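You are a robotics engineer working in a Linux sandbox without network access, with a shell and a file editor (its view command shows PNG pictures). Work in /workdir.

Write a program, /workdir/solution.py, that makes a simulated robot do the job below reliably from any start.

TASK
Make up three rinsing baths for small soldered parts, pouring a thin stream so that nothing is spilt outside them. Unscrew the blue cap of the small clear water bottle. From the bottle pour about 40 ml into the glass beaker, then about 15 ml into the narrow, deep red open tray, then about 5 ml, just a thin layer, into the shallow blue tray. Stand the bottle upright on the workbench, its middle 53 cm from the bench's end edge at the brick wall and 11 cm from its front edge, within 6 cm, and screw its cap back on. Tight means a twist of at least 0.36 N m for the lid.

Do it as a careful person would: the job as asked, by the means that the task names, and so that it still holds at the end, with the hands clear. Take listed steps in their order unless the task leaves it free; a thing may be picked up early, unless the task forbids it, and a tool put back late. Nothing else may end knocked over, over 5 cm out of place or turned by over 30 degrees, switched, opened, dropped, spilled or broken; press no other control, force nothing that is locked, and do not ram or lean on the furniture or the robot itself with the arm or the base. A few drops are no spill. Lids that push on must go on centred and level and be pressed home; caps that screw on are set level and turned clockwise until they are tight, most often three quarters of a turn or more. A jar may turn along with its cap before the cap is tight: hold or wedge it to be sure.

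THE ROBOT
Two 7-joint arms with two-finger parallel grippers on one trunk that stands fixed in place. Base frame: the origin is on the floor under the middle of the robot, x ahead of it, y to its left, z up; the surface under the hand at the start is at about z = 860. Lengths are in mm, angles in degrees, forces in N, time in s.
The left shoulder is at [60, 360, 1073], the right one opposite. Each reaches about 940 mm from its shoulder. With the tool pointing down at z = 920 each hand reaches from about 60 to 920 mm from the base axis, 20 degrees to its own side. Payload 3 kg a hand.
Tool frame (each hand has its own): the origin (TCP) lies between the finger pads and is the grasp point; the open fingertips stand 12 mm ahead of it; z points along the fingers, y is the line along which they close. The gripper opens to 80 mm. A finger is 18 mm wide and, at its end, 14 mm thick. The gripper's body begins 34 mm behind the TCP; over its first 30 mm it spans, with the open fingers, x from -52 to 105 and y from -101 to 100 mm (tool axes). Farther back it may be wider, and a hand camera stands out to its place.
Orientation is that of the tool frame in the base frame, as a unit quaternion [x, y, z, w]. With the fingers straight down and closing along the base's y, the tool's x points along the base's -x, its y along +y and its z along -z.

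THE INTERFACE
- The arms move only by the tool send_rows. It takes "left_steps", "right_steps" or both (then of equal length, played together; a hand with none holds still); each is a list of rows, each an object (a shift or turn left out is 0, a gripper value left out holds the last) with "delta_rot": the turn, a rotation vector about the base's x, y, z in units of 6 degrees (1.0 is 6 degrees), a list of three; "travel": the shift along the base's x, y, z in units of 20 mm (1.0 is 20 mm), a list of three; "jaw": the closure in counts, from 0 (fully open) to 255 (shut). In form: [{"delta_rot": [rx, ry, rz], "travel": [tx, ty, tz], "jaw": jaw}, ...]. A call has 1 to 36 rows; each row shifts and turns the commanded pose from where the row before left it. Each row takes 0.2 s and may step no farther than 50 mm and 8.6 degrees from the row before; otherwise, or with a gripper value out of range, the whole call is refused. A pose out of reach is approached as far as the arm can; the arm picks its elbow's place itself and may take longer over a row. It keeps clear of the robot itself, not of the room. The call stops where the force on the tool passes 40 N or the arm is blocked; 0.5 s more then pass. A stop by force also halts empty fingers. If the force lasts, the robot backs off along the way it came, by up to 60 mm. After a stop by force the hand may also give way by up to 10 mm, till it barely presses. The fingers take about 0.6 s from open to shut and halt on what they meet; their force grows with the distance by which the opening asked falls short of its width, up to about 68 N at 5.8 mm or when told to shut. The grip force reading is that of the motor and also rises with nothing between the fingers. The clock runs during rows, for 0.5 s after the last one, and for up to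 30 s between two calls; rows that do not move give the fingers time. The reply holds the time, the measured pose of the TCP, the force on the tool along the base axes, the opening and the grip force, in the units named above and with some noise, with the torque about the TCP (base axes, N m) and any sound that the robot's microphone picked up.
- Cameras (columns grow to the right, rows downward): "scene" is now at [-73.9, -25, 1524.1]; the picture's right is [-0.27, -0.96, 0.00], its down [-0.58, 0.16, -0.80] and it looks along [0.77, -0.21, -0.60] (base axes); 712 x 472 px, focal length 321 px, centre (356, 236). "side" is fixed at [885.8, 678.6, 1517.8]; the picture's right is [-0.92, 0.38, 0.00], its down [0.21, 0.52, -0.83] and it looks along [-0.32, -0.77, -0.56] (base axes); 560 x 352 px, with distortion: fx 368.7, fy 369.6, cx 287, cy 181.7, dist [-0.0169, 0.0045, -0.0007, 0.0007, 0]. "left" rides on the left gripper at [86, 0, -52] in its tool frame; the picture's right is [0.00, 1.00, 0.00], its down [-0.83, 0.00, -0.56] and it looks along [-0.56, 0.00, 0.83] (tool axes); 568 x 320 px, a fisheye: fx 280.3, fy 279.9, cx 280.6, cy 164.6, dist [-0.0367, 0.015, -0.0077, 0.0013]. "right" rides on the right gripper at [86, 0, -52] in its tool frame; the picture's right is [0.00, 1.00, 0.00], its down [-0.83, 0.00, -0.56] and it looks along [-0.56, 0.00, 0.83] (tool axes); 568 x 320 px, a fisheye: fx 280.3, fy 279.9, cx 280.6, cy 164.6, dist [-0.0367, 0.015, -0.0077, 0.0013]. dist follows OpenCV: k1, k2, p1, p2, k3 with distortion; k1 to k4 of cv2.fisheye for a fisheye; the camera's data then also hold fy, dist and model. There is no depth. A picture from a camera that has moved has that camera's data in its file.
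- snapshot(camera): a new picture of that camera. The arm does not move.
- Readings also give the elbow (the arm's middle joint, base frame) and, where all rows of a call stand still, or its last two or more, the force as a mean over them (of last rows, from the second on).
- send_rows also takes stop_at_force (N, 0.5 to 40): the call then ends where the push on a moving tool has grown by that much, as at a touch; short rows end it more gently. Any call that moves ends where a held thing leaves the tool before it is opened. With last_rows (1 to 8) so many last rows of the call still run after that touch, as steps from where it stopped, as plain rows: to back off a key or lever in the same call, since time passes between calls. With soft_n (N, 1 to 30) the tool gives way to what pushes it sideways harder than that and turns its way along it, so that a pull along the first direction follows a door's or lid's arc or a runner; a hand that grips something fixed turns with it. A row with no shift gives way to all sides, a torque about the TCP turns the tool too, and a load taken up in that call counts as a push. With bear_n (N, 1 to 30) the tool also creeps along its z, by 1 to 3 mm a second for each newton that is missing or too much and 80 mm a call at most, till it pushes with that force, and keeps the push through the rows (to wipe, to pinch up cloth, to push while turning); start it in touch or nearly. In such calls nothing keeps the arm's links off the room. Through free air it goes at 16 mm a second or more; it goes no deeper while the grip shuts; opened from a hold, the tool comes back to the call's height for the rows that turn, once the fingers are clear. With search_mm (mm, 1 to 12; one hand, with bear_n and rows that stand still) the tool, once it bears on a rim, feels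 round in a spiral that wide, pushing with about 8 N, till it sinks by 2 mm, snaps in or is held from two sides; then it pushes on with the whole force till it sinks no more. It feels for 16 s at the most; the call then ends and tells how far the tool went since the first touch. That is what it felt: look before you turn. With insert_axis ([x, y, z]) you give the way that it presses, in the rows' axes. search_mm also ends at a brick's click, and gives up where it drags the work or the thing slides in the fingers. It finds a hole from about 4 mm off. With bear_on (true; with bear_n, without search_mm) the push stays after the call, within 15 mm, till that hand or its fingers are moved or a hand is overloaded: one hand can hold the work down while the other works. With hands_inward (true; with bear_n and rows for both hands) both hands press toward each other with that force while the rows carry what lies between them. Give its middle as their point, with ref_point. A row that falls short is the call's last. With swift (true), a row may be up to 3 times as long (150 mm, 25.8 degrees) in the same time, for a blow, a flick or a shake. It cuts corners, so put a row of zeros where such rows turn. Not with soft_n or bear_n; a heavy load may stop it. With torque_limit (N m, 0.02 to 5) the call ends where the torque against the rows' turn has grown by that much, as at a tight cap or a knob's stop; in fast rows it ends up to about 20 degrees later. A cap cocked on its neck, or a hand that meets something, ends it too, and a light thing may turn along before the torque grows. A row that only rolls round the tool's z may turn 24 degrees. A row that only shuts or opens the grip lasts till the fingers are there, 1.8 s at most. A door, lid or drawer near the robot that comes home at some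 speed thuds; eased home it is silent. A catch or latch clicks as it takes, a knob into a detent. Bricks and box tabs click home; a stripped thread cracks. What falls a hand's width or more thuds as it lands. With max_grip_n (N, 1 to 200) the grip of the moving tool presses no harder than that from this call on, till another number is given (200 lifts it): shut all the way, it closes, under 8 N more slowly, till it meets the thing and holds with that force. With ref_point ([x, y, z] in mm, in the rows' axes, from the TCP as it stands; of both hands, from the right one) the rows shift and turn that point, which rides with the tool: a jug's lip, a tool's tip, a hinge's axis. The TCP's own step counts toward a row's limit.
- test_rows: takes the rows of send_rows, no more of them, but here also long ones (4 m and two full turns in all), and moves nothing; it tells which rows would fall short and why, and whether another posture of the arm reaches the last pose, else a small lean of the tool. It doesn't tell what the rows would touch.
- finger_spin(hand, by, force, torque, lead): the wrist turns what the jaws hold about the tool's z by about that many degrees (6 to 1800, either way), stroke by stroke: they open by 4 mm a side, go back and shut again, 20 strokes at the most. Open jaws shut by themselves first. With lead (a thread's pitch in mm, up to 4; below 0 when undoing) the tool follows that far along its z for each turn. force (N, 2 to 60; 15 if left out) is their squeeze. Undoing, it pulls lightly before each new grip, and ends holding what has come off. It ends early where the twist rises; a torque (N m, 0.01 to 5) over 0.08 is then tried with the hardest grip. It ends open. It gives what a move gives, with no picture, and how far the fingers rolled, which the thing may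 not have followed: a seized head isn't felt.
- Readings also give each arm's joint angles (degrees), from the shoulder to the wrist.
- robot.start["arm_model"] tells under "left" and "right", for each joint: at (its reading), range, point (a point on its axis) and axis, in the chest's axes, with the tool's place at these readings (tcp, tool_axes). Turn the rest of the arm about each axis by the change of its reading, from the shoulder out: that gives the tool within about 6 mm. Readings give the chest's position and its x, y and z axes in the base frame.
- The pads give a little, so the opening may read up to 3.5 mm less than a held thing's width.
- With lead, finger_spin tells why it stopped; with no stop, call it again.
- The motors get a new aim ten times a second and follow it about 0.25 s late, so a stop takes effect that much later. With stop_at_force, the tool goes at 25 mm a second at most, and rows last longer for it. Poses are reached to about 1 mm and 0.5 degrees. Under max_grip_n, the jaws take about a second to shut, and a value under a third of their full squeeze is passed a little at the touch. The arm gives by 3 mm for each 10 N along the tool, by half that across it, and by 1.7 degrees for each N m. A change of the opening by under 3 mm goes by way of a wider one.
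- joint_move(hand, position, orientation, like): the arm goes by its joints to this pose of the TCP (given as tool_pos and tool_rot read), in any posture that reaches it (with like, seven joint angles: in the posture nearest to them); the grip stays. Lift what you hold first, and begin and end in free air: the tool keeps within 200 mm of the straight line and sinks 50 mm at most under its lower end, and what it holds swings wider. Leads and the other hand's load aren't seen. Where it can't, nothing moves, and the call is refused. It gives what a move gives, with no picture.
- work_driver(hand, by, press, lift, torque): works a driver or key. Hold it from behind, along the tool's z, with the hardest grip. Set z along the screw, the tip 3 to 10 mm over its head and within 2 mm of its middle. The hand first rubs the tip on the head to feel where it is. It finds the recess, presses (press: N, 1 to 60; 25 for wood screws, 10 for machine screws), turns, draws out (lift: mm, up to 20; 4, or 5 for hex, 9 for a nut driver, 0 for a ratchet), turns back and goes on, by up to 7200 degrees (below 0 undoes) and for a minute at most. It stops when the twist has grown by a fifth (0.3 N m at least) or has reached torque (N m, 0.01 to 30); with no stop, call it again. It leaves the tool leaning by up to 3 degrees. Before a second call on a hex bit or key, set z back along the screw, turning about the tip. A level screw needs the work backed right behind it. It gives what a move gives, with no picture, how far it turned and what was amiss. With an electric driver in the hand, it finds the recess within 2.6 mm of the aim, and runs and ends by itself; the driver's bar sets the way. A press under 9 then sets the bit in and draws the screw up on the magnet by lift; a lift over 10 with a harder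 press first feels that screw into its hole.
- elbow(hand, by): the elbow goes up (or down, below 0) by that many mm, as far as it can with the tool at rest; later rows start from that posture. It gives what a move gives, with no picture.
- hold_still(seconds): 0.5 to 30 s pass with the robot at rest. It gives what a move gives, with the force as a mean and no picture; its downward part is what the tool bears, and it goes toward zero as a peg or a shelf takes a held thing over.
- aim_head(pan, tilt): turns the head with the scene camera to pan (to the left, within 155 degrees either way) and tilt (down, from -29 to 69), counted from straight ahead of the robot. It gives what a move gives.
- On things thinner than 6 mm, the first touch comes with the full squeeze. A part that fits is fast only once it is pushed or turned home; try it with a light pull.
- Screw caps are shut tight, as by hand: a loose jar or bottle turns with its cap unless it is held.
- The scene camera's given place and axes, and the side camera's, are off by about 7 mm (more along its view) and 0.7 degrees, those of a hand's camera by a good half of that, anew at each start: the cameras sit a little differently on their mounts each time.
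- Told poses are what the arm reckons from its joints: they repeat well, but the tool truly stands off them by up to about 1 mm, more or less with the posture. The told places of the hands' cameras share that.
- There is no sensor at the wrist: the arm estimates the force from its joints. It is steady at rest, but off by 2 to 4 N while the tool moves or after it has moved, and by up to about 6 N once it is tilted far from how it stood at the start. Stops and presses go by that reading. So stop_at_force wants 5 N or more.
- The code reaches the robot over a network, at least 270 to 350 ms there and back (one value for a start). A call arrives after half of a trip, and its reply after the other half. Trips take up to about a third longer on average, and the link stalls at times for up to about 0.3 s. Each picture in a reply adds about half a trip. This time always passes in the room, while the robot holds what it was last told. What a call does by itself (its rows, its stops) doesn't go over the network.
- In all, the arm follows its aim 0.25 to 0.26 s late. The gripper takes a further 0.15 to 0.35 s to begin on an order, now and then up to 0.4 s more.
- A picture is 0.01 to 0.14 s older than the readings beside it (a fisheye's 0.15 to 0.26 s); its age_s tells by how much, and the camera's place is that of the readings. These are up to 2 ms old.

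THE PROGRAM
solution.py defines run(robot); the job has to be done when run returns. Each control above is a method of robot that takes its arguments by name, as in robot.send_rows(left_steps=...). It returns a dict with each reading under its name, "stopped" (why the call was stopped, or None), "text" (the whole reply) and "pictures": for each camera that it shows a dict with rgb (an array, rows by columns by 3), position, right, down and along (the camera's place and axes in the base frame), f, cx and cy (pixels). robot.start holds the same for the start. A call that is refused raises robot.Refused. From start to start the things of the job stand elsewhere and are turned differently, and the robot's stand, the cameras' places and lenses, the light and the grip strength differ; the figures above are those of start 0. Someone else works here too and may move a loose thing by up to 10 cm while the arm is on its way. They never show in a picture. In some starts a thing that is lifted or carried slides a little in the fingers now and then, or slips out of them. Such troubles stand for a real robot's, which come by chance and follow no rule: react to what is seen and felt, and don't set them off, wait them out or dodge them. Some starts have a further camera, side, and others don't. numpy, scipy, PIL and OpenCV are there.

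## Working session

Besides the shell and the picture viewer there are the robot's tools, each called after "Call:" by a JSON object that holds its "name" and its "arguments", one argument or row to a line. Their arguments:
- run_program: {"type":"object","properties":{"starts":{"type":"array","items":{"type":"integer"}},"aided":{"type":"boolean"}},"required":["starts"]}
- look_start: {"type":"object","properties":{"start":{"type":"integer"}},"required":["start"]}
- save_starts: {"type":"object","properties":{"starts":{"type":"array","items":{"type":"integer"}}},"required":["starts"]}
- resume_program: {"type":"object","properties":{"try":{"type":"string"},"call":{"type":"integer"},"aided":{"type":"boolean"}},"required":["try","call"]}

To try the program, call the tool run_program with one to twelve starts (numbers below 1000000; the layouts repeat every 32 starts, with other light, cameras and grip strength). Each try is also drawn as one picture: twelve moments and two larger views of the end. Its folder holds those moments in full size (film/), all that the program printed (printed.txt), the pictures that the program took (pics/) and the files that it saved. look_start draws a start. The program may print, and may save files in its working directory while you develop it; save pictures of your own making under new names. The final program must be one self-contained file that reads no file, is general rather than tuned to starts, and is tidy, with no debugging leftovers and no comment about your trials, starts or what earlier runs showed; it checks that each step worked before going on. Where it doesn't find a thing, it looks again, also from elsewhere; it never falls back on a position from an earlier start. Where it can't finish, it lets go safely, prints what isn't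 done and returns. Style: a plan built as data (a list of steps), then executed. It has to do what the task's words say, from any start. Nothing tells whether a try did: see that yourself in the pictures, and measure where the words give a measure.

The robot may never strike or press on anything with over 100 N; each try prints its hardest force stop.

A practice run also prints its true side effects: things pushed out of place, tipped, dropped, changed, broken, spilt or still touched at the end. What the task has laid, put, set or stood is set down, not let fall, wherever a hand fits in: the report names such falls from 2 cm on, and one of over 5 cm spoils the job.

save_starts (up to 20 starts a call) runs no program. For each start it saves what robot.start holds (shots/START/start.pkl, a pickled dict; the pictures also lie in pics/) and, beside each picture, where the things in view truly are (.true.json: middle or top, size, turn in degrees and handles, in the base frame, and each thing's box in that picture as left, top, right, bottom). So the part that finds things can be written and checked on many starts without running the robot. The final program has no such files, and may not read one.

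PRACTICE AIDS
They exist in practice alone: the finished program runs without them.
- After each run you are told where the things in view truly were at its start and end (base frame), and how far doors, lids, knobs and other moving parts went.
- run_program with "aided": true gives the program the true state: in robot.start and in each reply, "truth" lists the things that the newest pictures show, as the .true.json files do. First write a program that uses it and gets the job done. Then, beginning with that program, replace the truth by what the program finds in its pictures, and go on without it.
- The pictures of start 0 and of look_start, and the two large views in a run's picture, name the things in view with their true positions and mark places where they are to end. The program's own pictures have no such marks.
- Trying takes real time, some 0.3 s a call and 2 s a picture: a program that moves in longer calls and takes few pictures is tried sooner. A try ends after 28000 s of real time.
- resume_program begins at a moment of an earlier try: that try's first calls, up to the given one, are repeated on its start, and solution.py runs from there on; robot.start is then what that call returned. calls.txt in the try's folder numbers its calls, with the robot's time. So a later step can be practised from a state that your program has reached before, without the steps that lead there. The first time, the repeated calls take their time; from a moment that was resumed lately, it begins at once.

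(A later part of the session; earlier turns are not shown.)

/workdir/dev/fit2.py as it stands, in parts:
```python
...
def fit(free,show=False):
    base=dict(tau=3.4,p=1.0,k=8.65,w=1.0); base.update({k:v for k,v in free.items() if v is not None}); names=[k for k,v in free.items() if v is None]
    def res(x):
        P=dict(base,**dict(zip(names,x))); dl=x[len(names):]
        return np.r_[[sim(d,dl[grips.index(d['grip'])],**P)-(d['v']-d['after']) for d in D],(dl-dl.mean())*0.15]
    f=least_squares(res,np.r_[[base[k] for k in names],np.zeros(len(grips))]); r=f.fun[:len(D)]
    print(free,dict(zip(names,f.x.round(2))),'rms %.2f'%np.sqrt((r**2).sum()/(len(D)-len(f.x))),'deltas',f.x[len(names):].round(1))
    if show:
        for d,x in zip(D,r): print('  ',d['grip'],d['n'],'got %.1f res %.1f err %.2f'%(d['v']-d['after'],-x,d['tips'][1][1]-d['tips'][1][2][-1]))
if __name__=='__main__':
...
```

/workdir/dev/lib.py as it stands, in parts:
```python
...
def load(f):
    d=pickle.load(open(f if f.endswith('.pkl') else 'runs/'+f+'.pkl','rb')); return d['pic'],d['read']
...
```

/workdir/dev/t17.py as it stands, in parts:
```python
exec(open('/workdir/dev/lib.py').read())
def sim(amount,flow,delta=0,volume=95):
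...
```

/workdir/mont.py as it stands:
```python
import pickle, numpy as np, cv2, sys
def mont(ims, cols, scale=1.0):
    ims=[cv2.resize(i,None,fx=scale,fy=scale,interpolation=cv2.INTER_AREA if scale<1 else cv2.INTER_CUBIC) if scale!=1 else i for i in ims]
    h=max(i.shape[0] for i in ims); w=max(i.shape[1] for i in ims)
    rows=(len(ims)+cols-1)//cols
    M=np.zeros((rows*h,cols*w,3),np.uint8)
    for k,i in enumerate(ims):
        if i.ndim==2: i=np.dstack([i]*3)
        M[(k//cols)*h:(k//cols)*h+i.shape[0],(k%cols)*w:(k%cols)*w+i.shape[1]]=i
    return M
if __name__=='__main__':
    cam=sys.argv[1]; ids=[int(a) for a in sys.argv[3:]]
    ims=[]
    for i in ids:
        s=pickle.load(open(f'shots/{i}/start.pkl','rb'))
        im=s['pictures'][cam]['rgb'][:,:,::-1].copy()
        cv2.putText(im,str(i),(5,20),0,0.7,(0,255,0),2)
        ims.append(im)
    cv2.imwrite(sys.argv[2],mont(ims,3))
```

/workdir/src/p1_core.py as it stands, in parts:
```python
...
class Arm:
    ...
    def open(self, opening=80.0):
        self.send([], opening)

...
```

```bash
cd /workdir && cat > dev/t18.py <<'EOF'
import re,sys,pickle
for run in sys.argv[1:]:
    L=open('runs/%s/log.txt'%run).read().splitlines(); last=None; cur=None; sh=''
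    for l in L:
        if 'find_level' in l: last,cur=cur,float(re.findall(r'\d+\.\d+',l[12:])[0])
        if ' gauge ' in l: sh=l[l.index('shift'):]
        if 'regrip' in l: print('   regrip')
        if 'PULSE' in l: print(l[:4],l.split()[3:5],'V %.1f poured %.2f'%((cur-1.75)*2.206,(last-cur)*2.206),sh)
EOF
python3 dev/t18.py 027_start115 027_start7; grep -n -B8 -A4 '40 N\|force on' runs/027_start7/log.txt | cut -c1-260 | grep -v find_thing | head -40
```

```text
   regrip
  98 ['1.0', '5'] V 133.4 poured 0.95 shift [-0.02, 0.04, -0.15]
 105 ['2.0', '1'] V 133.1 poured 0.26 shift [0.02, 0.07, -0.23]
 112 ['1.5', '3'] V 132.4 poured 0.75 shift [0.06, 0.05, -0.12]
   regrip
 141 ['3.0', '1'] V 130.2 poured 2.18 shift [-0.19, 0.07, 0.31]
 148 ['0.5', '12'] V 130.1 poured 0.13 shift [-0.08, 0.61, 0.46]
 155 ['2.0', '3'] V 128.8 poured 1.26 shift [-0.03, 0.58, 0.48]
   regrip
 184 ['1.0', '5'] V 129.4 poured -0.60 shift [-0.03, -0.08, 0.17]
 191 ['2.0', '1'] V 129.2 poured 0.15 shift [0.05, -0.16, 0.15]
 198 ['1.5', '3'] V 128.5 poured 0.71 shift [0.11, -0.21, 0.28]
 205 ['3.0', '1'] V 126.8 poured 1.79 shift [0.15, -0.2, 0.23]
 212 ['0.5', '12'] V 127.0 poured -0.22 shift [0.2, -0.21, 0.16]
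 219 ['2.0', '3'] V 126.1 poured 0.88 shift [0.25, -0.23, 0.19]
 226 ['1.0', '5'] V 126.0 poured 0.09 shift [0.3, -0.24, 0.29]
   regrip
 254 ['2.0', '1'] V 125.1 poured 0.86 shift [-0.01, 0.02, -0.0]
 261 ['1.5', '3'] V 125.3 poured -0.18 shift [0.03, 0.01, -0.06]
 268 ['3.0', '1'] V 124.7 poured 0.60 shift [0.08, 0.02, -0.04]
 275 ['0.5', '12'] V 124.9 poured -0.13 shift [0.13, 0.02, 0.02]
 282 ['2.0', '3'] V 124.7 poured 0.20 shift [0.18, 0.04, 0.1]
 289 ['1.0', '5'] V 124.5 poured 0.13 shift [0.23, 0.07, 0.02]
 296 ['2.0', '1'] V 124.6 poured -0.09 shift [0.28, 0.08, -0.07]
   regrip
 325 ['1.5', '3'] V 122.8 poured 1.83 shift [-0.02, 0.03, -0.04]
 332 ['3.0', '1'] V 120.6 poured 2.14 shift [-0.04, 0.26, 0.35]
 339 ['0.5', '12'] V 121.0 poured -0.40 shift [-0.07, 0.43, 0.09]
 346 ['2.0', '3'] V 121.0 poured 0.00 shift [-0.06, 0.55, -0.06]
 353 ['1.0', '5'] V 121.0 poured 0.02 shift [-0.01, 0.55, 0.0]
 360 ['2.0', '1'] V 120.8 poured 0.24 shift [0.03, 0.52, 0.11]
 367 ['1.5', '3'] V 120.3 poured 0.46 shift [0.07, 0.51, 0.4]
 374 ['3.0', '1'] V 119.8 poured 0.49 shift [0.1, 0.49, 0.35]
 381 ['0.5', '12'] V 119.9 poured -0.09 shift [0.15, 0.51, 0.32]
 388 ['2.0', '3'] V 119.8 poured 0.15 shift [0.2, 0.52, 0.24]
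  63 ['1.0', '5'] V 137.3 poured 2.45 shift [0.02, -0.02, -0.29]
  70 ['2.0', '1'] V 136.6 poured 0.77 shift [0.06, -0.02, -0.21]
  77 ['1.5', '3'] V 135.0 poured 1.57 shift [0.1, -0.01, -0.19]
  84 ['3.0', '1'] V 132.5 poured 2.49 shift [0.13, 0.07, -0.22]
  91 ['0.5', '12'] V 132.2 poured 0.29 shift [0.19, -0.01, -0.04]
  98 ['2.0', '3'] V 131.7 poured 0.57 shift [0.21, 0.0, -0.09]
 105 ['1.0', '5'] V 131.5 poured 0.20 shift [0.24, 0.0, -0.06]
 112 ['2.0', '1'] V 131.4 poured 0.09 shift [0.27, 0.02, -0.06]
   regrip
 140 ['1.5', '3'] V 130.6 poured 0.79 shift [-0.03, 0.0, -0.22]
 147 ['3.0', '1'] V 128.6 poured 1.99 shift [0.0, 0.03, -0.15]
 154 ['0.5', '12'] V 128.8 poured -0.18 shift [0.05, 0.07, -0.24]
 161 ['2.0', '3'] V 127.8 poured 0.99 shift [0.1, 0.05, -0.12]
 168 ['1.0', '5'] V 127.7 poured 0.04 shift [0.13, 0.05, -0.15]
 175 ['2.0', '1'] V 127.6 poured 0.13 shift [0.16, 0.02, -0.08]
 182 ['1.5', '3'] V 127.2 poured 0.44 shift [0.21, 0.01, -0.01]
 189 ['3.0', '1'] V 125.8 poured 1.32 shift [0.28, 0.03, -0.02]
   regrip
 217 ['0.5', '12'] V 125.9 poured -0.02 shift [-0.03, 0.02, -0.26]
 224 ['2.0', '3'] V 125.2 poured 0.66 shift [0.0, 0.01, -0.22]
 231 ['1.0', '5'] V 125.5 poured -0.26 shift [0.03, -0.02, -0.26]
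 238 ['2.0', '1'] V 125.5 poured -0.04 shift [0.05, -0.03, -0.29]
67-  28   58.5 l 1 {'max_grip_n': 55.0} [673.7, -76.8, 1009.9] F [-0.3, -0.1, 0.1] M [0.07, 0.09, 0.16] w 28.5 59.5 J [28.0, 43.0, 11.0, 65.0, -8.0, 73.0, -11.0]  
68-  29   61.1 l 8 {'swift': True} [673.6, -77.2, 1011.0] F [-1.7, -2.2, 1.1] M [0.06, -0.13, 0.23] w 28.5 60.1 J [37.0, 42.0, -2.0, 65.0, 2.0, 73.0, 73.0]  
69-  30   64.2 l 9 {'swift': True} [674.2, -77.0, 1010.5] F [-0.9, 0.4, -0.6] M [0.02, -0.32, 0.1] w 42.5 0.2 J [28.0, 43.0, 12.0, 64.0, -8.0, 74.0, -12.0]  
70-  31   66.1 l 1 {'max_grip_n': 55.0} [673.9, -77.2, 1010.3] F [-0.9, 0.7, -0.4] M [-0.06, -0.25, 0.11] w 28.5 60.0 J [28.0, 43.0, 12.0, 64.0, -8.0, 74.0, -11.0]  
71-  32   68.5 l 8 {'swift': True} [673.8, -77.0, 1010.5] F [0.4, 0.3, 0.1] M [-0.03, 0.08, 0.16] w 28.5 60.5 J [37.0, 42.0, -2.0, 65.0, 2.0, 73.0, 72.0]  
72-  33   70.5 l 6 {'stop_at_force': 8} [674.1, -77.0, 1019.7] F [-1.6, -0.5, -0.3] M [0.2, -0.16, 0.01] w 28.5 60.2 J [37.0, 42.0, -2.0, 64.0, 2.0, 74.0, 72.0]  
73-  34   72.3 l 5  [673.3, -76.8, 1055.0] F [-2.2, -0.3, -1.1] M [0.09, -0.29, 0.03] w 28.5 60.3 J [37.0, 42.0, -2.0, 59.0, 2.0, 79.0, 72.0]  
74-  35   76.2 l 15  [659.0, 295.8, 888.6] F [0.1, 1.2, 0.8] M [0.09, -0.06, 0.08] w 28.5 60.5 J [14.0, 23.0, -8.0, 116.0, 5.0, 41.0, 3.0]  
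75:  36   78.7 l 10 {'stop_at_force': 6.0} [659.2, 295.5, 872.1] F [1.2, 0.7, 0.9] M [0.07, 0.18, 0.03] w 28.5 59.9 J [14.0, 25.0, -8.0, 116.0, 5.0, 39.0, 3.0] stopped in row 9 (left hand): the force on the tool passed its limit at 40 N (the readings are from 
76-  37   80.9 l 5  [658.6, 295.5, 941.8] F [0.0, 0.3, 0.9] M [0.07, -0.03, 0.13] w 49.6 0.0 J [14.0, 18.0, -8.0, 115.0, 3.0, 47.0, 4.0]  
77-  38   80.9 snapshot left 
--
248- 117  298.0 r 16  [558.1, -163.5, 1076.1] F [1.0, 5.3, -6.5] M [0.24, -0.73, -0.65] w 54.0 47.3 J [29.0, -8.0, 4.0, 149.0, -130.0, 62.0, -29.0]  
249- 118  299.5 hold_still  
250- 119  299.5 snapshot right 
251- 119  299.5   find_ring ([560.0, -163.7, 1145.9], [69.41, 0.67, 0.96])
252- 120  302.3 r 7  [698.6, -23.5, 1075.4] F [0.0, 2.3, -5.3] M [0.24, -0.66, -0.22] w 54.0 47.2 J [30.0, 19.0, 6.0, 113.0, -131.0, 55.0, -35.0]  
253- 121  302.3 snapshot right 
254- 121  302.3   find_ring ([701.0, -24.2, 1145.4], [69.32, 0.65, 1.2])
255- 122  305.1 r 7  [699.3, -23.9, 932.2] F [1.0, 3.8, -6.0] M [0.21, -0.6, -0.53] w 54.0 47.4 J [33.0, 35.0, 3.0, 111.0, -136.0, 65.0, -24.0]  
256: 123  307.5 r 9 {'stop_at_force': 6.0} [699.5, -24.1, 922.1] F [1.2, 3.6, -5.5] M [0.26, -0.73, -0.44] w 54.0 46.6 J [33.0, 36.0, 3.0, 111.0, -136.0, 66.0, -24.0] stopped in row 8 (right hand): the force on the tool changed by as much as was asked; the com
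257- 124  309.2 r 1  [698.7, -23.5, 922.5] F [0.7, 4.0, -5.5] M [0.29, -0.68, -0.43] w 62.2 0.1 J [33.0, 36.0, 3.0, 111.0, -136.0, 66.0, -24.0]  
258- 125  310.6 r 1  [698.7, -23.5, 922.4] F [0.5, 4.2, -5.5] M [0.3, -0.68, -0.45] w 79.9 0.0 J [33.0, 36.0, 3.0, 111.0, -136.0, 66.0, -24.0]  
259- 126  313.4 r 10  [603.8, -18.0, 1075.4] F [0.5, 2.9, -6.5] M [0.3, -0.78, -0.52] w 79.9 0.1 J [36.0, 9.0, 6.0, 128.0, -126.0, 62.0, -34.0]  
260- 127  314.5 r 1  [603.8, -19.0, 1075.3] F [0.5, 3.0, -6.4] M [0.27, -0.74, -0.46] w 79.9 0.1 J [36.0, 9.0, 6.0, 128.0, -126.0, 62.0, -34.0]  
--
405- 194  487.4 r 16  [558.9, -163.4, 1074.5] F [2.0, 5.5, -6.2] M [0.08, -0.66, -0.67] w 53.6 46.0 J [35.0, -8.0, -2.0, 149.0, -130.0, 63.0, -29.0]  
406- 195  488.9 hold_still  
407- 196  488.9 snapshot right 
408- 196  488.9   find_ring ([559.1, -163.4, 1143.6], [68.66, 0.77, -0.44])
409- 197  491.9 r 7  [699.2, -23.7, 1074.5] F [0.0, 3.7, -5.1] M [0.21, -0.5, -0.47] w 53.6 45.7 J [38.0, 20.0, -3.0, 113.0, -130.0, 54.0, -34.0]  
410- 198  491.9 snapshot right 
411- 198  491.9   find_ring ([699.6, -23.9, 1143.5], [68.56, 0.73, -0.19])
412- 199  494.6 r 7  [699.4, -23.8, 932.5] F [0.3, 5.0, -6.3] M [0.28, -0.56, -0.63] w 53.6 45.3 J [38.0, 35.0, -3.0, 111.0, -135.0, 64.0, -22.0]  
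413: 200  496.9 r 9 {'stop_at_force': 6.0} [700.1, -23.9, 923.3] F [0.7, 4.5, -5.8] M [0.16, -0.68, -0.54] w 53.6 45.6 J [38.0, 36.0, -3.0, 110.0, -135.0, 64.0, -22.0] stopped in row 7 (right hand): the force on the tool changed by as much as was asked; the co
414- 201  498.7 r 1  [698.9, -23.4, 923.2] F [0.5, 4.6, -5.1] M [0.32, -0.65, -0.59] w 61.8 0.1 J [38.0, 36.0, -3.0, 110.0, -135.0, 64.0, -22.0]  
415- 202  500.1 r 1  [698.9, -23.4, 923.1] F [0.2, 4.4, -5.2] M [0.31, -0.66, -0.57] w 79.5 0.0 J [38.0, 36.0, -3.0, 110.0, -135.0, 64.0, -22.0]  
416- 203  503.0 r 10  [603.9, -19.2, 1074.7] F [1.9, 3.3, -4.1] M [0.28, -0.42, -0.58] w 79.5 0.0 J [42.0, 9.0, 0.0, 128.0, -126.0, 62.0, -34.0]  
417- 204  504.0 r 1  [602.8, -20.0, 1074.4] F [1.3, 2.6, -3.8] M [0.27, -0.44, -0.48] w 79.5 0.1 J [42.0, 9.0, 0.0, 129.0, -126.0, 62.0, -34.0]  
--Traceback (most recent call last):
  File "/workdir/dev/t18.py", line 5, in <module>
    if 'find_level' in l: last,cur=cur,float(re.findall(r'\d+\.\d+',l[12:])[0])
                                             ~~~~~~~~~~~~~~~~~~~~~~~~~~~~~~^^^
IndexError: list index out of range
```

```bash
cd /workdir && grep -n -B5 -A12 'find_level None' runs/027_start7/log.txt | cut -c1-200 | grep -v find_thing | head -50; cat > dev/fit3.py <<'EOF'
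exec(open('/workdir/dev/lib.py').read())
import re,ast
D=[]
for run in ('027_start115','027_start7'):
    P=pickle.load(open('runs/%s/x4.pkl'%run,'rb')); L=open('runs/%s/log.txt'%run).read().splitlines(); last=cur=None; g=0; k=0; bad=False; u=u0=0
    for l in L:
        if 'find_level' in l:
            if 'None' in l: bad=True
            else: last,cur=cur,(float(re.findall(r'\d+\.\d+',l[12:])[0])-1.75)*2.206
        if ' gauge ' in l: u0,u=u,ast.literal_eval(l[l.index('shift')+6:])[0]
        if 'regrip' in l: g+=1; bad=True
        if 'PULSE' in l:
            d=dict(P[k],v=last,after=cur,grip=(run,g),u=u0); k+=1
            if not bad: D.append(d)
            bad=False
grips=sorted({d['grip'] for d in D})
def sim(d,delta,tau,p,lag,cu):
    T=np.r_[d['T'][0]-0.5,d['T']]+d['lean']; t=np.arange(0,len(T)*0.2+0.5,0.02); x=np.interp(t,np.arange(len(T))*0.2,T); y=x[0]; v=d['v']
    for a in x:
        y+=(a-y)*min(0.02/max(abs(lag),1e-3),1); v-=10/tau*(max(v+delta+cu*d['u']-(90-8.65*(y-90)),0)/10)**p*0.02
    return d['v']-v
def fit(free,show=False):
    base=dict(tau=3.4,p=1.0,lag=0.05,cu=0.0); base.update({k:v for k,v in free.items() if v is not None}); names=[k for k,v in free.items() if v is None]
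    def res(x):
        P=dict(base,**dict(zip(names,x))); dl=x[len(names):]
        return np.r_[[sim(d,dl[grips.index(d['grip'])],**P)-(d['v']-d['after']) for d in D],(dl+1.5)*0.07]
    f=least_squares(res,np.r_[[base[k] for k in names],np.zeros(len(grips))]); r=f.fun[:len(D)]
    print(list(free),{k:round(float(x),2) for k,x in zip(names,f.x)},'rms %.2f'%np.sqrt((r**2).sum()/(len(D)-len(f.x))),'deltas',f.x[len(names):].round(1))
    if show:
        for d,x in zip(D,r):
            if d['v']-d['after']>0.4 or abs(x)>0.3: print('  ',d['grip'],d['top'],d['hold'],'got %.1f res %.1f'%(d['v']-d['after'],-x))
print(len(D)); fit({}); fit(dict(cu=None)); fit(dict(cu=None,tau=None)); fit(dict(cu=None,tau=None,p=None),True); fit(dict(cu=None,tau=None,p=None,lag=None))
EOF
python3 dev/fit3.py
```

```text
501- 242  592.7 r 8  [710.9, -276.1, 1069.5] F [1.0, 2.1, -3.3] M [-0.07, -0.08, -0.42] w 54.8 46.7 J [27.0, 19.0, -12.0, 99.0, -40.0, 65.0, -76.0]  
502- 243  596.7 r 16  [557.7, -163.6, 1074.8] F [1.6, 4.5, -7.3] M [0.3, -0.65, -0.63] w 54.8 46.2 J [39.0, -8.0, -5.0, 149.0, -130.0, 63.0, -30.0]  
503- 244  598.2 hold_still  
504- 245  598.2 snapshot right 
505- 245  598.2   find_ring ([558.5, -163.9, 1143.7], [68.61, 0.79, -0.38])
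506: 245  598.2   find_level None
507- 246  600.4 r 4  [558.0, -83.4, 1074.5] F [0.1, 4.0, -5.8] M [0.43, -0.82, -0.35] w 54.8 46.9 J [41.0, -3.0, -2.0, 143.0, -130.0, 61.0, -30.0]  
508- 247  601.9 hold_still  
509- 248  601.9 snapshot right 
510- 248  601.9   find_ring ([558.5, -83.3, 1143.3], [68.65, 0.85, -0.5])
511- 248  601.9   find_level (np.float64(58.59), np.float64(125.4))
516- 248  601.9   gauge 139.8 shift [0.06, -0.0, -0.27]
517- 248  601.9 PULSE 1.5 3 0.00
518- 249  607.4 r 19  [708.1, -266.8, 1009.4] F [0.8, 0.7, -1.8] M [0.12, -0.06, -0.03] w 54.8 47.0 J [23.0, 21.0, -10.0, 102.0, -26.0, 57.0, -83.0]  
--
521- 252  615.6 r 8  [711.2, -275.3, 1068.9] F [-2.1, 1.5, -4.3] M [-0.12, -0.27, -0.21] w 54.8 46.8 J [27.0, 19.0, -12.0, 100.0, -40.0, 65.0, -76.0]  
522- 253  619.9 r 17  [558.0, -83.3, 1073.8] F [2.8, 3.6, -6.1] M [0.29, -0.58, -0.39] w 54.8 47.1 J [42.0, -3.0, -3.0, 143.0, -131.0, 61.0, -29.0]  
523- 254  621.4 hold_still  
524- 255  621.4 snapshot right 
525- 255  621.4   find_ring ([558.6, -83.4, 1143.8], [68.69, 0.84, -0.55])
526: 255  621.4   find_level None
527- 256  623.8 r 5  [598.4, -203.5, 1074.2] F [2.2, 2.7, -5.4] M [0.25, -0.28, -0.4] w 54.8 47.3 J [35.0, -4.0, -8.0, 144.0, -131.0, 62.0, -30.0]  
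528- 257  625.3 hold_still  
529- 258  625.3 snapshot right 
530- 258  625.3   find_ring ([598.9, -203.1, 1143.3], [68.56, 0.77, -0.25])
531- 258  625.3   find_level (np.float64(58.13), np.float64(124.4))
536- 258  625.3   gauge 139.8 shift [0.08, -0.08, -0.0]
537- 258  625.3 PULSE 3.0 1 0.00
538- 259  630.4 r 17  [708.0, -265.5, 1009.2] F [0.0, -0.3, -1.6] M [0.26, 0.02, -0.09] w 54.8 47.3 J [23.0, 21.0, -10.0, 102.0, -26.0, 56.0, -83.0]  
--
541- 262  640.6 r 8  [711.3, -276.0, 1069.2] F [-1.2, 1.0, -4.9] M [-0.07, 0.0, -0.23] w 54.8 46.9 J [28.0, 19.0, -13.0, 99.0, -40.0, 65.0, -76.0]  
542- 263  644.4 r 15  [598.1, -203.7, 1075.4] F [1.6, 4.4, -7.1] M [0.14, -0.8, -0.49] w 54.8 46.8 J [37.0, -4.0, -10.0, 144.0, -130.0, 62.0, -30.0]  
543- 264  645.9 hold_still  
544- 265  645.9 snapshot right 
545- 265  645.9   find_ring ([598.9, -203.7, 1144.6], [68.65, 0.79, -0.4])
546: 265  645.9   find_level None
547- 266  648.1 r 4  [638.3, -163.6, 1075.0] F [1.1, 3.0, -5.9] M [0.2, -0.59, -0.47] w 54.8 47.0 J [38.0, 3.0, -9.0, 135.0, -130.0, 59.0, -30.0]  
548- 267  649.6 hold_still  
549- 268  649.6 snapshot right 
550- 268  649.6   find_ring ([638.5, -163.9, 1144.3], [68.68, 0.82, -0.47])
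551- 268  649.6   find_level (np.float64(58.3), np.float64(124.7))
556- 268  649.6   gauge 139.8 shift [0.09, -0.03, -0.25]
557- 268  649.6 PULSE 0.5 12 0.00
558- 269  654.9 r 18  [709.0, -267.6, 1010.4] F [-0.9, 2.6, -4.1] M [-0.09, -0.16, -0.21] w 54.8 46.2 J [23.0, 21.0, -11.0, 102.0, -25.0, 57.0, -83.0]  
--
561- 272  663.4 r 8  [711.0, -275.3, 1069.2] F [-1.3, 1.5, -3.7] M [-0.04, -0.29, -0.06] w 54.8 47.4 J [28.0, 19.0, -13.0, 100.0, -40.0, 65.0, -76.0]  
562- 273  667.2 r 15  [638.1, -163.0, 1075.8] F [0.8, 2.9, -6.0] M [0.15, -0.45, -0.51] w 54.8 46.3 J [40.0, 3.0, -11.0, 135.0, -131.0, 59.0, -30.0]  
563- 274  668.7 hold_still  
564- 275  668.7 snapshot right 
565- 275  668.7   find_ring ([638.2, -163.4, 1144.8], [68.61, 0.75, -0.22])
44
[] {} rms 0.39 deltas [-4.8 -2.7 -1.1 -4.   2.  -4.2 -1.6 -2.4 -5.5]
['cu'] {'cu': -6.78} rms 0.39 deltas [-4.7 -3.1 -0.5 -3.5  2.1 -3.8 -1.1 -2.5 -5.9]
['cu', 'tau'] {'cu': -6.9, 'tau': 2.55} rms 0.38 deltas [-5.7 -4.6 -1.8 -4.3  1.  -5.6 -2.8 -3.3 -5.9]
['cu', 'tau', 'p'] {'cu': -7.5, 'tau': 3.32, 'p': 1.74} rms 0.37 deltas [-3.4 -2.4  0.4 -2.5  3.6 -3.4 -1.1 -1.  -5.5]
   ('027_start115', 1) 1.5 3 got 0.8 res 0.1
   ('027_start115', 2) 2.0 3 got 1.3 res -0.0
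   ('027_start115', 3) 2.0 1 got 0.2 res -0.4
   ('027_start115', 3) 1.5 3 got 0.7 res 0.1
   ('027_start115', 3) 3.0 1 got 1.8 res 0.0
   ('027_start115', 3) 2.0 3 got 0.9 res 0.1
   ('027_start115', 4) 3.0 1 got 0.6 res -0.1
   ('027_start115', 5) 3.0 1 got 2.1 res 0.8
   ('027_start115', 5) 0.5 12 got -0.4 res -0.4
   ('027_start115', 5) 2.0 3 got 0.0 res -0.6
   ('027_start115', 5) 1.5 3 got 0.5 res 0.4
   ('027_start115', 5) 3.0 1 got 0.5 res -0.3
   ('027_start7', 0) 1.0 5 got 2.4 res 0.4
   ('027_start7', 0) 2.0 1 got 0.8 res -0.4
   ('027_start7', 0) 1.5 3 got 1.6 res 0.2
   ('027_start7', 0) 3.0 1 got 2.5 res -0.1
   ('027_start7', 0) 2.0 3 got 0.6 res -0.5
   ('027_start7', 1) 3.0 1 got 2.0 res -0.2
   ('027_start7', 1) 2.0 3 got 1.0 res -0.1
   ('027_start7', 1) 1.5 3 got 0.4 res 0.3
   ('027_start7', 1) 3.0 1 got 1.3 res 0.3
   ('027_start7', 2) 2.0 3 got 0.7 res 0.0
   ('027_start7', 3) 2.0 3 got -1.2 res -1.2
['cu', 'tau', 'p', 'lag'] {'cu': -4.1, 'tau': 1.34, 'p': 1.19, 'lag': 0.25} rms 0.36 deltas [-3.5 -3.5 -0.5 -1.9  3.3 -5.3 -2.3 -1.3 -3.6]
```

```bash
cd /workdir && grep -v find_thing runs/025_start96/log.txt | awk '$1>=117 && $1<=131' | cut -c1-220; echo; grep -v find_thing runs/025_start101/log.txt | awk '$1>=140 && $1<=180' | cut -c1-220
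```

```text
 117  261.6 snapshot left 
 117  261.6   find_ring ([639.6, 225.9, 1143.8], [68.41, -0.35, -0.88])
 117  261.6   find_level (np.float64(44.13), np.float64(93.5))
 117  261.6   gauge 90.1 shift [0.06, 0.1, -0.21]
 117  261.6 STEP 6 pour 5 ml into the blue tray
 118  261.6 test_rows  
 118  261.6   feasible ('left', -2, np.int64(0), 26)
 119  266.0 l 11  [534.3, 311.8, 1069.4] F [-2.4, 2.9, -2.1] M [-0.09, -0.21, -0.29] w 53.6 45.3 J [126.0, 16.0, -132.0, 130.0, -142.0, -24.0, -34.0]  
 120  266.0 snapshot left 
 121  270.1 l 13  [596.2, 185.9, 943.3] F [-1.8, 2.1, -1.3] M [-0.21, 0.0, -0.09] w 53.6 44.6 J [60.0, 32.0, -52.0, 105.0, -145.0, -33.0, -11.0]  
 122  270.1 snapshot left 
 122  270.1   find_ring ([658.7, 185.1, 971.5], [68.12, -0.37, -0.36])
 122  270.1   shows_bath True
 123  272.3 l 14  [593.6, 186.5, 939.1] F [-0.1, 0.8, -1.7] M [-0.07, 0.02, -0.06] w 53.6 44.8 J [48.0, 29.0, -36.0, 102.0, -161.0, -33.0, 3.0]  
 124  274.6 hold_still  
 125  275.6 r 1  [429.1, -460.0, 1229.9] F [0.5, -0.1, -0.1] M [-0.03, -0.12, 0.14] w 79.6 0.1 J [11.0, -34.0, -19.0, 126.0, -10.0, 86.0, -94.0]  
 126  276.6 r 1  [429.9, -460.1, 1229.8] F [0.1, -0.4, -0.5] M [0.02, -0.1, 0.09] w 79.6 0.1 J [11.0, -34.0, -19.0, 126.0, -10.0, 86.0, -94.0]  
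 127  280.4 l 15  [639.1, 225.2, 1074.9] F [-4.9, 2.4, -1.4] M [0.56, 0.2, -0.63] w 53.6 44.3 J [107.0, 48.0, -92.0, 132.0, -125.0, 26.0, 0.0]  
 128  282.4 l 6  [699.1, 84.8, 1075.1] F [-4.8, 2.6, -1.9] M [0.73, 0.13, -0.73] w 53.6 44.7 J [96.0, 53.0, -77.0, 111.0, -77.0, 30.0, -41.0]  
 129  282.4 snapshot left 
 129  282.4   find_ring ([699.3, 85.9, 1142.9], [68.51, -0.44, -1.02])
 130  285.1 l 7  [698.9, 84.6, 932.6] F [-4.5, 2.6, -2.6] M [0.68, 0.15, -0.7] w 53.6 45.4 J [90.0, 66.0, -67.0, 108.0, -75.0, 32.0, -28.0]  
 131  287.3 l 9 {'stop_at_force': 6.0} [699.4, 85.5, 922.8] F [-3.3, 3.0, -1.0] M [0.52, 0.09, -0.68] w 53.6 44.8 J [89.0, 67.0, -66.0, 108.0, -75.0, 32.0, -28.0] stopped in row 7 (left hand): the force on the tool chang

 140  293.8 snapshot right 
 140  293.8   find_ring ([509.6, -156.6, 1142.1], [67.56, 0.28, 0.82])
 140  293.8   find_level (np.float64(43.43), np.float64(91.9))
 140  293.8   gauge 91.9 shift [-0.0, -0.03, 0.29]
 140  293.8 STEP 6 pour 5 ml into the blue tray
 141  293.8 test_rows  
 141  293.8   feasible ('right', 9, np.int64(0), 26)
 142  298.2 r 11  [610.3, -222.8, 1071.3] F [-0.7, -0.6, -2.4] M [-0.02, 0.07, 0.26] w 53.6 49.4 J [63.0, -10.0, -53.0, 140.0, -50.0, 9.0, -135.0]  
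 143  298.2 snapshot right 
 144  301.8 r 10  [572.3, 24.8, 1070.9] F [0.9, -1.3, -4.5] M [0.18, -0.15, 0.07] w 53.6 49.6 J [70.0, 6.0, -33.0, 123.0, -45.0, 22.0, -113.0]  
 145  301.8 snapshot right 
 146  305.9 r 13  [651.9, -90.8, 946.8] F [-0.7, -2.3, -2.1] M [0.17, -0.22, 0.19] w 53.6 49.1 J [46.0, 20.0, -21.0, 122.0, -2.0, 15.0, -160.0]  
 147  305.9 snapshot right 
 147  305.9   find_ring ([712.9, -82.1, 974.3], [67.25, 0.28, 1.26])
 147  305.9   shows_bath False
 148  308.9 r 8  [661.2, -89.7, 1071.3] F [0.6, 0.8, -4.7] M [0.06, -0.09, -0.04] w 53.6 49.2 J [58.0, 9.0, -35.0, 124.0, -26.0, 11.0, -141.0]  
 149  308.9 test_rows  
 149  308.9   feasible ('right', 9, np.int64(0), 26)
 150  311.5 r 7  [573.2, 23.7, 1072.0] F [-0.5, -1.3, -4.7] M [0.22, -0.32, 0.16] w 53.6 49.2 J [70.0, 6.0, -34.0, 124.0, -44.0, 21.0, -114.0]  
 151  311.5 snapshot right 
 152  315.7 r 13  [651.7, -89.9, 946.9] F [-2.3, -1.3, -1.5] M [0.12, 0.0, 0.18] w 53.6 49.2 J [46.0, 20.0, -22.0, 122.0, -2.0, 15.0, -160.0]  
 153  315.7 snapshot right 
 153  315.7   find_ring None
 153  315.7   find_ring ([712.4, -81.3, 974.7], [67.23, 0.28, 1.29])
 153  315.7   shows_bath False
 154  319.1 r 8  [660.6, -89.2, 1071.6] F [0.1, -1.2, -3.0] M [0.21, 0.11, 0.18] w 53.6 49.6 J [58.0, 9.0, -36.0, 124.0, -26.0, 11.0, -141.0]  
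 155  319.1 test_rows  
 155  319.1   feasible ('right', 9, np.int64(0), 26)
 156  322.1 r 9  [561.4, -305.1, 1071.2] F [0.4, -0.4, -4.0] M [0.25, 0.27, 0.06] w 53.6 48.8 J [48.0, -23.0, -49.0, 150.0, -56.0, 10.0, -141.0]  
 157  322.1 snapshot right 
 158  327.3 r 17  [653.2, -86.6, 947.7] F [-1.9, -0.7, -3.1] M [-0.02, -0.13, 0.11] w 53.6 48.7 J [47.0, 20.0, -22.0, 122.0, -1.0, 15.0, -160.0]  
 159  327.3 snapshot right 
 159  327.3   find_ring ([714.1, -78.6, 975.4], [67.23, 0.26, 1.29])
 159  327.3   shows_bath False
 160  331.6 r 14  [650.6, -87.7, 905.8] F [-0.2, -0.5, -1.6] M [0.04, -0.07, 0.06] w 53.6 49.4 J [39.0, 28.0, -16.0, 107.0, 10.0, 43.0, -170.0]  
 161  335.0 r 13  [650.9, -87.3, 900.4] F [-1.4, 1.8, -2.2] M [-0.19, -0.09, -0.13] w 53.6 49.0 J [38.0, 30.0, -15.0, 104.0, 10.0, 48.0, -171.0]  
 162  342.0 r 31  [649.8, -87.5, 917.4] F [-0.2, -0.9, -2.8] M [0.16, 0.06, -0.05] w 53.6 49.4 J [41.0, 25.0, -16.0, 111.0, 7.0, 36.0, -168.0]  
 163  345.6 r 13  [662.3, -85.6, 1072.0] F [0.7, -1.1, -3.2] M [0.07, 0.18, 0.14] w 53.6 49.8 J [62.0, 10.0, -40.0, 123.0, -22.0, 12.0, -143.0]  
 163  345.6   stream from 91.9 want 4.8 lean 0.33 ready -2.0 err -0.37 [13, 31]
 164  348.7 r 11  [508.7, -155.3, 1076.6] F [6.0, -1.1, -2.8] M [0.16, 0.25, 0.29] w 53.6 49.6 J [148.0, 38.0, -112.0, 152.0, -124.0, 37.0, -9.0]  
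 165  350.2 hold_still  
 166  350.2 snapshot right 
 166  350.2   find_ring ([509.0, -156.3, 1144.5], [67.37, 0.29, 1.01])
 166  350.2   find_level (np.float64(42.89), np.float64(90.8))
 166  350.2   gauge 90.8 shift [-0.09, -0.02, 0.54]
 167  350.2 test_rows  ['right hand would fall short']
 168  350.2 test_rows  ['right hand would fall short']
 169  350.2 test_rows  ['right hand would fall short']
 170  350.2 test_rows  ['right hand would fall short']
 171  350.2 test_rows  
 171  350.2   feasible ('right', -7, np.int64(0), 26)
 172  355.7 r 11  [507.4, -244.9, 1070.0] F [1.3, -0.2, -4.4] M [0.11, 0.11, 0.07] w 53.6 49.3 J [116.0, 37.0, -117.0, 133.0, -129.0, -32.0, -24.0]  
 173  355.7 snapshot right 
 174  358.8 r 17  [589.3, -148.8, 1071.2] F [1.1, -0.7, -5.4] M [0.02, -0.29, 0.06] w 53.6 49.2 J [90.0, 30.0, -76.0, 103.0, -163.0, -33.0, 21.0]  
 175  361.1 hold_still  
 176  362.4 l 1  [430.4, 459.9, 1229.9] F [-0.6, -0.2, -1.0] M [0.22, 0.0, 0.05] w 63.7 0.0 J [25.0, -37.0, -28.0, 125.0, -17.0, 89.0, -89.0]  
 177  363.4 l 1  [430.4, 459.9, 1229.9] F [-0.9, -0.3, -1.3] M [0.21, -0.04, 0.01] w 63.7 0.1 J [25.0, -37.0, -28.0, 125.0, -17.0, 88.0, -88.0]  
 178  366.0 r 9  [508.6, -156.2, 1074.9] F [6.2, -2.2, -3.0] M [0.37, 0.24, 0.37] w 53.6 49.4 J [134.0, 68.0, -101.0, 146.0, -134.0, 13.0, 22.0]  
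 179  368.3 r 7  [648.8, -15.9, 1074.8] F [1.3, -1.6, -4.5] M [0.2, -0.01, 0.42] w 53.6 49.6 J [107.0, 70.0, -90.0, 111.0, -122.0, 8.0, 13.0]  
 180  368.3 snapshot right 
 180  368.3   find_ring ([649.4, -17.1, 1142.5], [67.31, 0.29, 1.07])
```

```bash
cd /workdir && grep -v "find_thing ('[rc]\|find_thing ('be\|find_thing ('bl" runs/025_start115/log.txt | awk '$1>=125 && $1<=193' | cut -c1-150
```

```text
 125  295.4 snapshot right 
 125  295.4   find_ring ([557.9, -197.6, 1143.2], [67.55, 0.56, 0.0])
 125  295.4   find_level (np.float64(42.02), np.float64(88.8))
 125  295.4   gauge 88.8 shift [-0.07, 0.03, 0.19]
 125  295.4 STEP 7 stand the bottle at its place
 126  298.8 r 8  [699.0, -18.2, 1075.0] F [-3.4, 1.5, -0.8] M [-0.09, -0.12, 0.15] w 53.6 40.2 J [44.0, 28.0, -3.0, 102.0, -103.0, 73.0, -48.0]  
 127  298.8 snapshot right 
 127  298.8   find_ring ([698.6, -18.1, 1142.6], [67.5, 0.52, 0.11])
 128  301.7 r 7  [698.6, -17.7, 934.3] F [-2.8, 1.5, 1.9] M [0.09, 0.01, 0.02] w 53.6 40.3 J [45.0, 42.0, -3.0, 98.0, -105.0, 76.0, -37.0]  
 129  304.1 r 9 {'stop_at_force': 6.0} [699.3, -18.1, 923.7] F [-1.7, 2.3, 2.3] M [0.02, 0.08, -0.09] w 53.6 40.2 J [45.0, 44.0, -3.0, 98.0, -105.0, 7
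 130  305.6 r 1  [699.3, -18.1, 923.7] F [-2.6, 2.4, 1.7] M [0.0, -0.02, -0.01] w 61.8 0.1 J [45.0, 44.0, -3.0, 98.0, -105.0, 76.0, -36.0]  
 131  307.0 r 1  [699.3, -18.1, 923.7] F [-2.2, 2.0, 1.9] M [0.01, -0.02, 0.01] w 79.8 0.1 J [45.0, 44.0, -3.0, 98.0, -105.0, 76.0, -36.0]  
 132  309.9 r 10  [614.0, 25.2, 1075.0] F [-1.6, 0.7, -1.3] M [-0.13, -0.15, 0.02] w 79.8 0.1 J [51.0, 23.0, 0.0, 108.0, -98.0, 81.0, -47.0]  
 133  311.0 r 1  [612.9, 24.6, 1074.8] F [-2.2, 2.0, 0.0] M [-0.01, -0.06, 0.01] w 79.8 0.0 J [51.0, 23.0, 0.0, 109.0, -98.0, 81.0, -47.0]  
 134  311.0 snapshot right 
 134  311.0   find_thing ('bottle', ([701.9, -17.9], -2, 1.2))
 135  314.0 r 5  [616.6, 25.1, 964.5] F [-3.1, 1.3, 1.6] M [-0.05, 0.06, 0.16] w 79.8 0.0 J [51.0, 35.0, 0.0, 106.0, -100.0, 82.0, -38.0]  
 136  314.0 snapshot right 
 136  314.0   find_thing ('bottle', None)
 136  314.0   find_ring None
 136  314.0   find_neck None
 137  321.0 r 25  [552.1, -97.6, 1099.6] F [-0.4, -0.4, 1.0] M [-0.11, 0.08, 0.01] w 79.8 0.0 J [25.0, -7.0, 3.0, 127.0, 0.0, 45.0, 0.0]  
 138  321.0 snapshot right 
 138  321.0   find_thing ('bottle', None)
 139  323.2 r 1  [554.7, -129.4, 1098.9] F [0.1, 1.8, 1.2] M [-0.27, 0.06, 0.13] w 79.8 0.2 J [23.0, -9.0, 2.0, 129.0, 0.0, 44.0, -0.0]  
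 140  323.2 snapshot right 
 140  323.2   find_thing ('bottle', None)
 141  327.4 r 11  [429.8, -460.1, 1228.9] F [0.4, 1.2, 0.7] M [-0.31, 0.15, 0.01] w 79.8 0.1 J [20.0, -36.0, -26.0, 126.0, -15.0, 87.0, -90.0]  
 142  330.5 l 11  [548.5, 173.0, 1100.8] F [-0.5, 0.3, 0.3] M [-0.17, 0.03, -0.05] w 50.5 0.1 J [18.0, -13.0, 3.0, 133.0, 1.0, 45.0, -0.0]  
 143  330.5 snapshot left 
 143  330.5   find_thing ('bottle', ([695.5, -14.8], -2, 3.8))
 143  330.5   search ('bottle',)
 144  334.6 l 11  [429.5, 460.2, 1229.0] F [-0.6, 1.2, 0.1] M [-0.08, -0.1, 0.09] w 50.5 0.0 J [19.0, -36.0, -25.0, 126.0, -14.0, 87.0, -92.0]  
 145  338.6 r 16  [610.4, 27.2, 1073.4] F [-2.5, 1.1, 0.3] M [-0.08, -0.07, 0.08] w 79.8 0.0 J [40.0, 24.0, 13.0, 109.0, -102.0, 84.0, -48.0]  
 146  338.6 snapshot right 
 146  338.6   find_thing ('bottle', ([702.2, -17.9], 0, 1.2))
 147  341.4 r 5  [617.8, 24.6, 965.7] F [-2.7, 1.6, 2.1] M [0.04, -0.05, 0.05] w 79.8 0.0 J [43.0, 35.0, 9.0, 107.0, -104.0, 86.0, -38.0]  
 148  341.4 snapshot right 
 148  341.4   find_thing ('bottle', None)
 148  341.4   find_ring None
 148  341.4   find_neck None
 149  348.3 r 25  [553.2, -98.8, 1100.1] F [0.1, -0.6, 1.2] M [-0.02, 0.08, -0.01] w 79.8 0.0 J [16.0, -7.0, 12.0, 126.0, 2.0, 45.0, -2.0]  
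 150  348.3 snapshot right 
 150  348.3   find_thing ('bottle', None)
 151  350.2 r 1  [555.1, -130.6, 1100.0] F [-1.8, -0.6, 0.7] M [0.01, -0.1, -0.04] w 79.8 0.1 J [14.0, -9.0, 10.0, 129.0, 3.0, 45.0, -2.0]  
 152  350.2 snapshot right 
 152  350.2   find_thing ('bottle', ([698.4, -19.4], 2, 2.9))
 152  350.2   search ('bottle',)
 153  356.7 r 23  [613.8, 22.4, 1074.8] F [-3.1, 0.6, 1.1] M [0.04, -0.05, 0.03] w 79.8 0.1 J [42.0, 23.0, 10.0, 109.0, -101.0, 84.0, -48.0]  
 154  356.7 snapshot right 
 154  356.7   find_thing ('bottle', ([702.0, -17.7], -1, 1.1))
 155  359.6 r 5  [617.9, 24.9, 964.8] F [-1.8, 1.9, 2.4] M [0.1, 0.02, 0.05] w 79.8 0.0 J [43.0, 36.0, 9.0, 106.0, -103.0, 86.0, -38.0]  
 156  359.6 snapshot right 
 156  359.6   find_thing ('bottle', None)
 156  359.6   find_ring None
 156  359.6   find_neck None
 157  366.4 r 25  [553.4, -98.7, 1099.2] F [-0.6, -0.2, 0.8] M [-0.15, -0.01, 0.02] w 79.8 0.0 J [16.0, -7.0, 12.0, 127.0, 2.0, 45.0, -2.0]  
 158  366.4 snapshot right 
 158  366.4   find_thing ('bottle', None)
 159  368.3 r 1  [554.2, -129.0, 1099.8] F [-0.5, 1.8, 1.3] M [-0.39, -0.02, -0.01] w 79.8 0.1 J [14.0, -9.0, 11.0, 129.0, 2.0, 45.0, -2.0]  
 160  368.3 snapshot right 
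 160  368.3   find_thing ('bottle', ([688.9, -22.6], -11, 4.3))
 160  368.3   search ('bottle',)
 161  375.0 r 24  [600.6, 11.7, 1075.8] F [-2.8, 1.9, 1.0] M [-0.05, -0.15, -0.09] w 79.8 0.1 J [39.0, 18.0, 12.0, 117.0, -106.0, 79.0, -44.0]  
 162  375.0 snapshot right 
 162  375.0   find_thing ('bottle', ([702.4, -17.7], -3, 1.2))
 163  377.1 r 1  [618.0, 25.8, 1075.7] F [-2.2, 1.5, 0.2] M [-0.06, -0.19, 0.06] w 79.8 0.1 J [38.0, 24.0, 15.0, 108.0, -102.0, 86.0, -48.0]  
 164  377.1 snapshot right 
 164  377.1   find_thing ('bottle', ([702.1, -17.6], -1, 1.1))
 165  380.1 r 5  [617.3, 25.7, 965.8] F [-1.2, 1.6, 2.5] M [0.2, 0.17, 0.09] w 79.8 0.2 J [40.0, 36.0, 13.0, 106.0, -105.0, 88.0, -39.0]  
 166  380.1 snapshot right 
 166  380.1   find_thing ('bottle', None)
 166  380.1   find_ring None
 166  380.1   find_neck None
 167  387.0 r 25  [553.2, -97.9, 1100.9] F [-0.4, 0.3, -0.1] M [-0.12, -0.05, 0.07] w 79.8 0.0 J [11.0, -7.0, 17.0, 126.0, 3.0, 46.0, -2.0]  
 168  387.0 snapshot right 
 168  387.0   find_thing ('bottle', None)
 169  389.0 r 1  [555.3, -129.4, 1100.6] F [-0.1, 0.1, 0.5] M [-0.08, 0.09, -0.09] w 79.8 0.0 J [9.0, -9.0, 15.0, 128.0, 4.0, 46.0, -2.0]  
 170  389.0 snapshot right 
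 170  389.0   find_thing ('bottle', ([697.8, -19.9], 24, 2.9))
 170  389.0   search ('bottle',)
 171  395.5 r 23  [614.0, 23.7, 1075.5] F [-2.2, 2.6, 0.3] M [0.0, -0.19, -0.04] w 79.8 0.0 J [37.0, 24.0, 16.0, 109.0, -103.0, 86.0, -48.0]  
 172  395.5 snapshot right 
 172  395.5   find_thing ('bottle', ([702.0, -17.7], 1, 1.1))
 173  398.3 r 5  [618.2, 26.2, 966.1] F [-2.5, 1.0, 1.8] M [0.08, 0.0, 0.21] w 79.8 0.1 J [39.0, 36.0, 14.0, 106.0, -105.0, 89.0, -39.0]  
 174  398.3 snapshot right 
 174  398.3   find_thing ('bottle', None)
 174  398.3   find_ring None
 174  398.3   find_neck None
 175  405.1 r 25  [552.4, -99.0, 1098.7] F [-0.1, -0.3, 1.0] M [-0.02, -0.04, -0.03] w 79.8 0.1 J [10.0, -7.0, 18.0, 127.0, 3.0, 45.0, -2.0]  
 176  405.1 snapshot right 
 176  405.1   find_thing ('bottle', None)
 177  407.1 r 1  [554.8, -128.5, 1100.1] F [0.6, -1.0, 0.8] M [-0.05, 0.16, 0.1] w 79.8 0.0 J [8.0, -9.0, 16.0, 128.0, 3.0, 45.0, -3.0]  
 178  407.1 snapshot right 
 178  407.1   find_thing ('bottle', ([698.1, -19.9], 2, 2.9))
 178  407.1   search ('bottle',)
 179  410.5 hold_still  
 180  412.0 l 1  [430.2, 460.6, 1230.0] F [0.2, 0.8, -0.8] M [-0.1, 0.09, -0.06] w 64.4 0.1 J [19.0, -36.0, -25.0, 126.0, -14.0, 87.0, -91.0]  
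 181  413.1 l 1  [430.0, 459.4, 1229.8] F [0.6, 0.8, 0.1] M [-0.05, 0.15, -0.02] w 64.4 0.2 J [19.0, -36.0, -24.0, 126.0, -14.0, 87.0, -91.0]  
 182  414.2 r 1  [554.6, -128.6, 1100.4] F [-0.4, -1.1, 1.1] M [-0.01, 0.04, 0.1] w 79.8 0.1 J [8.0, -9.0, 16.0, 128.0, 3.0, 45.0, -2.0]  
 183  417.3 r 11  [430.5, -460.8, 1229.5] F [-0.2, 1.3, 0.4] M [-0.27, 0.05, -0.07] w 79.8 0.2 J [4.0, -32.0, -14.0, 126.0, -7.0, 86.0, -98.0]  
 183  417.3 STEP 7 stand the bottle at its place
 184  422.1 r 16  [613.3, 22.6, 1074.6] F [-2.3, 2.1, 0.6] M [-0.11, -0.09, 0.0] w 79.8 0.2 J [27.0, 25.0, 28.0, 110.0, -106.0, 90.0, -49.0]  
 185  422.1 snapshot right 
 185  422.1   find_thing ('bottle', ([702.0, -17.6], -1, 1.2))
 186  424.9 r 5  [617.7, 24.6, 965.2] F [-2.3, 2.0, 2.4] M [0.13, 0.05, 0.06] w 79.8 0.0 J [29.0, 38.0, 26.0, 107.0, -110.0, 94.0, -40.0]  
 187  424.9 snapshot right 
 187  424.9   find_thing ('bottle', None)
 187  424.9   find_ring ([701.1, -17.9, 991.3], [26.16, 0.44, 93.57])
 187  424.9   find_neck ([701.1, -17.9], 0, 1.5)
 188  428.9 r 7  [691.8, -12.7, 922.8] F [-3.7, 1.4, 0.0] M [0.02, -0.24, 0.15] w 79.8 0.0 J [26.0, 46.0, 20.0, 99.0, -116.0, 87.0, -39.0]  
 189  428.9 snapshot right 
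 189  428.9   find_ring ([699.1, -17.7, 991.5], [68.45, 1.82, 8.81])
 190  430.6 r 1  [696.9, -15.8, 923.0] F [-2.3, 3.6, 0.5] M [-0.05, -0.28, -0.17] w 79.8 0.0 J [26.0, 46.0, 20.0, 99.0, -116.0, 87.0, -39.0]  
 191  431.7 r 1  [698.7, -17.4, 922.9] F [-2.5, 3.2, 0.8] M [0.0, -0.28, -0.13] w 79.8 0.0 J [26.0, 46.0, 20.0, 99.0, -116.0, 86.0, -40.0]  
 192  435.3 r 1 {'max_grip_n': 50.0} [698.7, -17.6, 922.8] F [-4.1, 2.6, 0.4] M [0.01, -0.28, -0.01] w 53.6 39.0 J [26.0, 46.0, 20.0, 99.0, -117.0, 87
 193  435.3 snapshot right 
 193  435.3   find_ring ([699.0, -17.5, 991.9], [68.27, 0.23, 0.8])
 193  435.3   shows_cap False
 193  435.3 STEP 8 set the cap on the bottle
```

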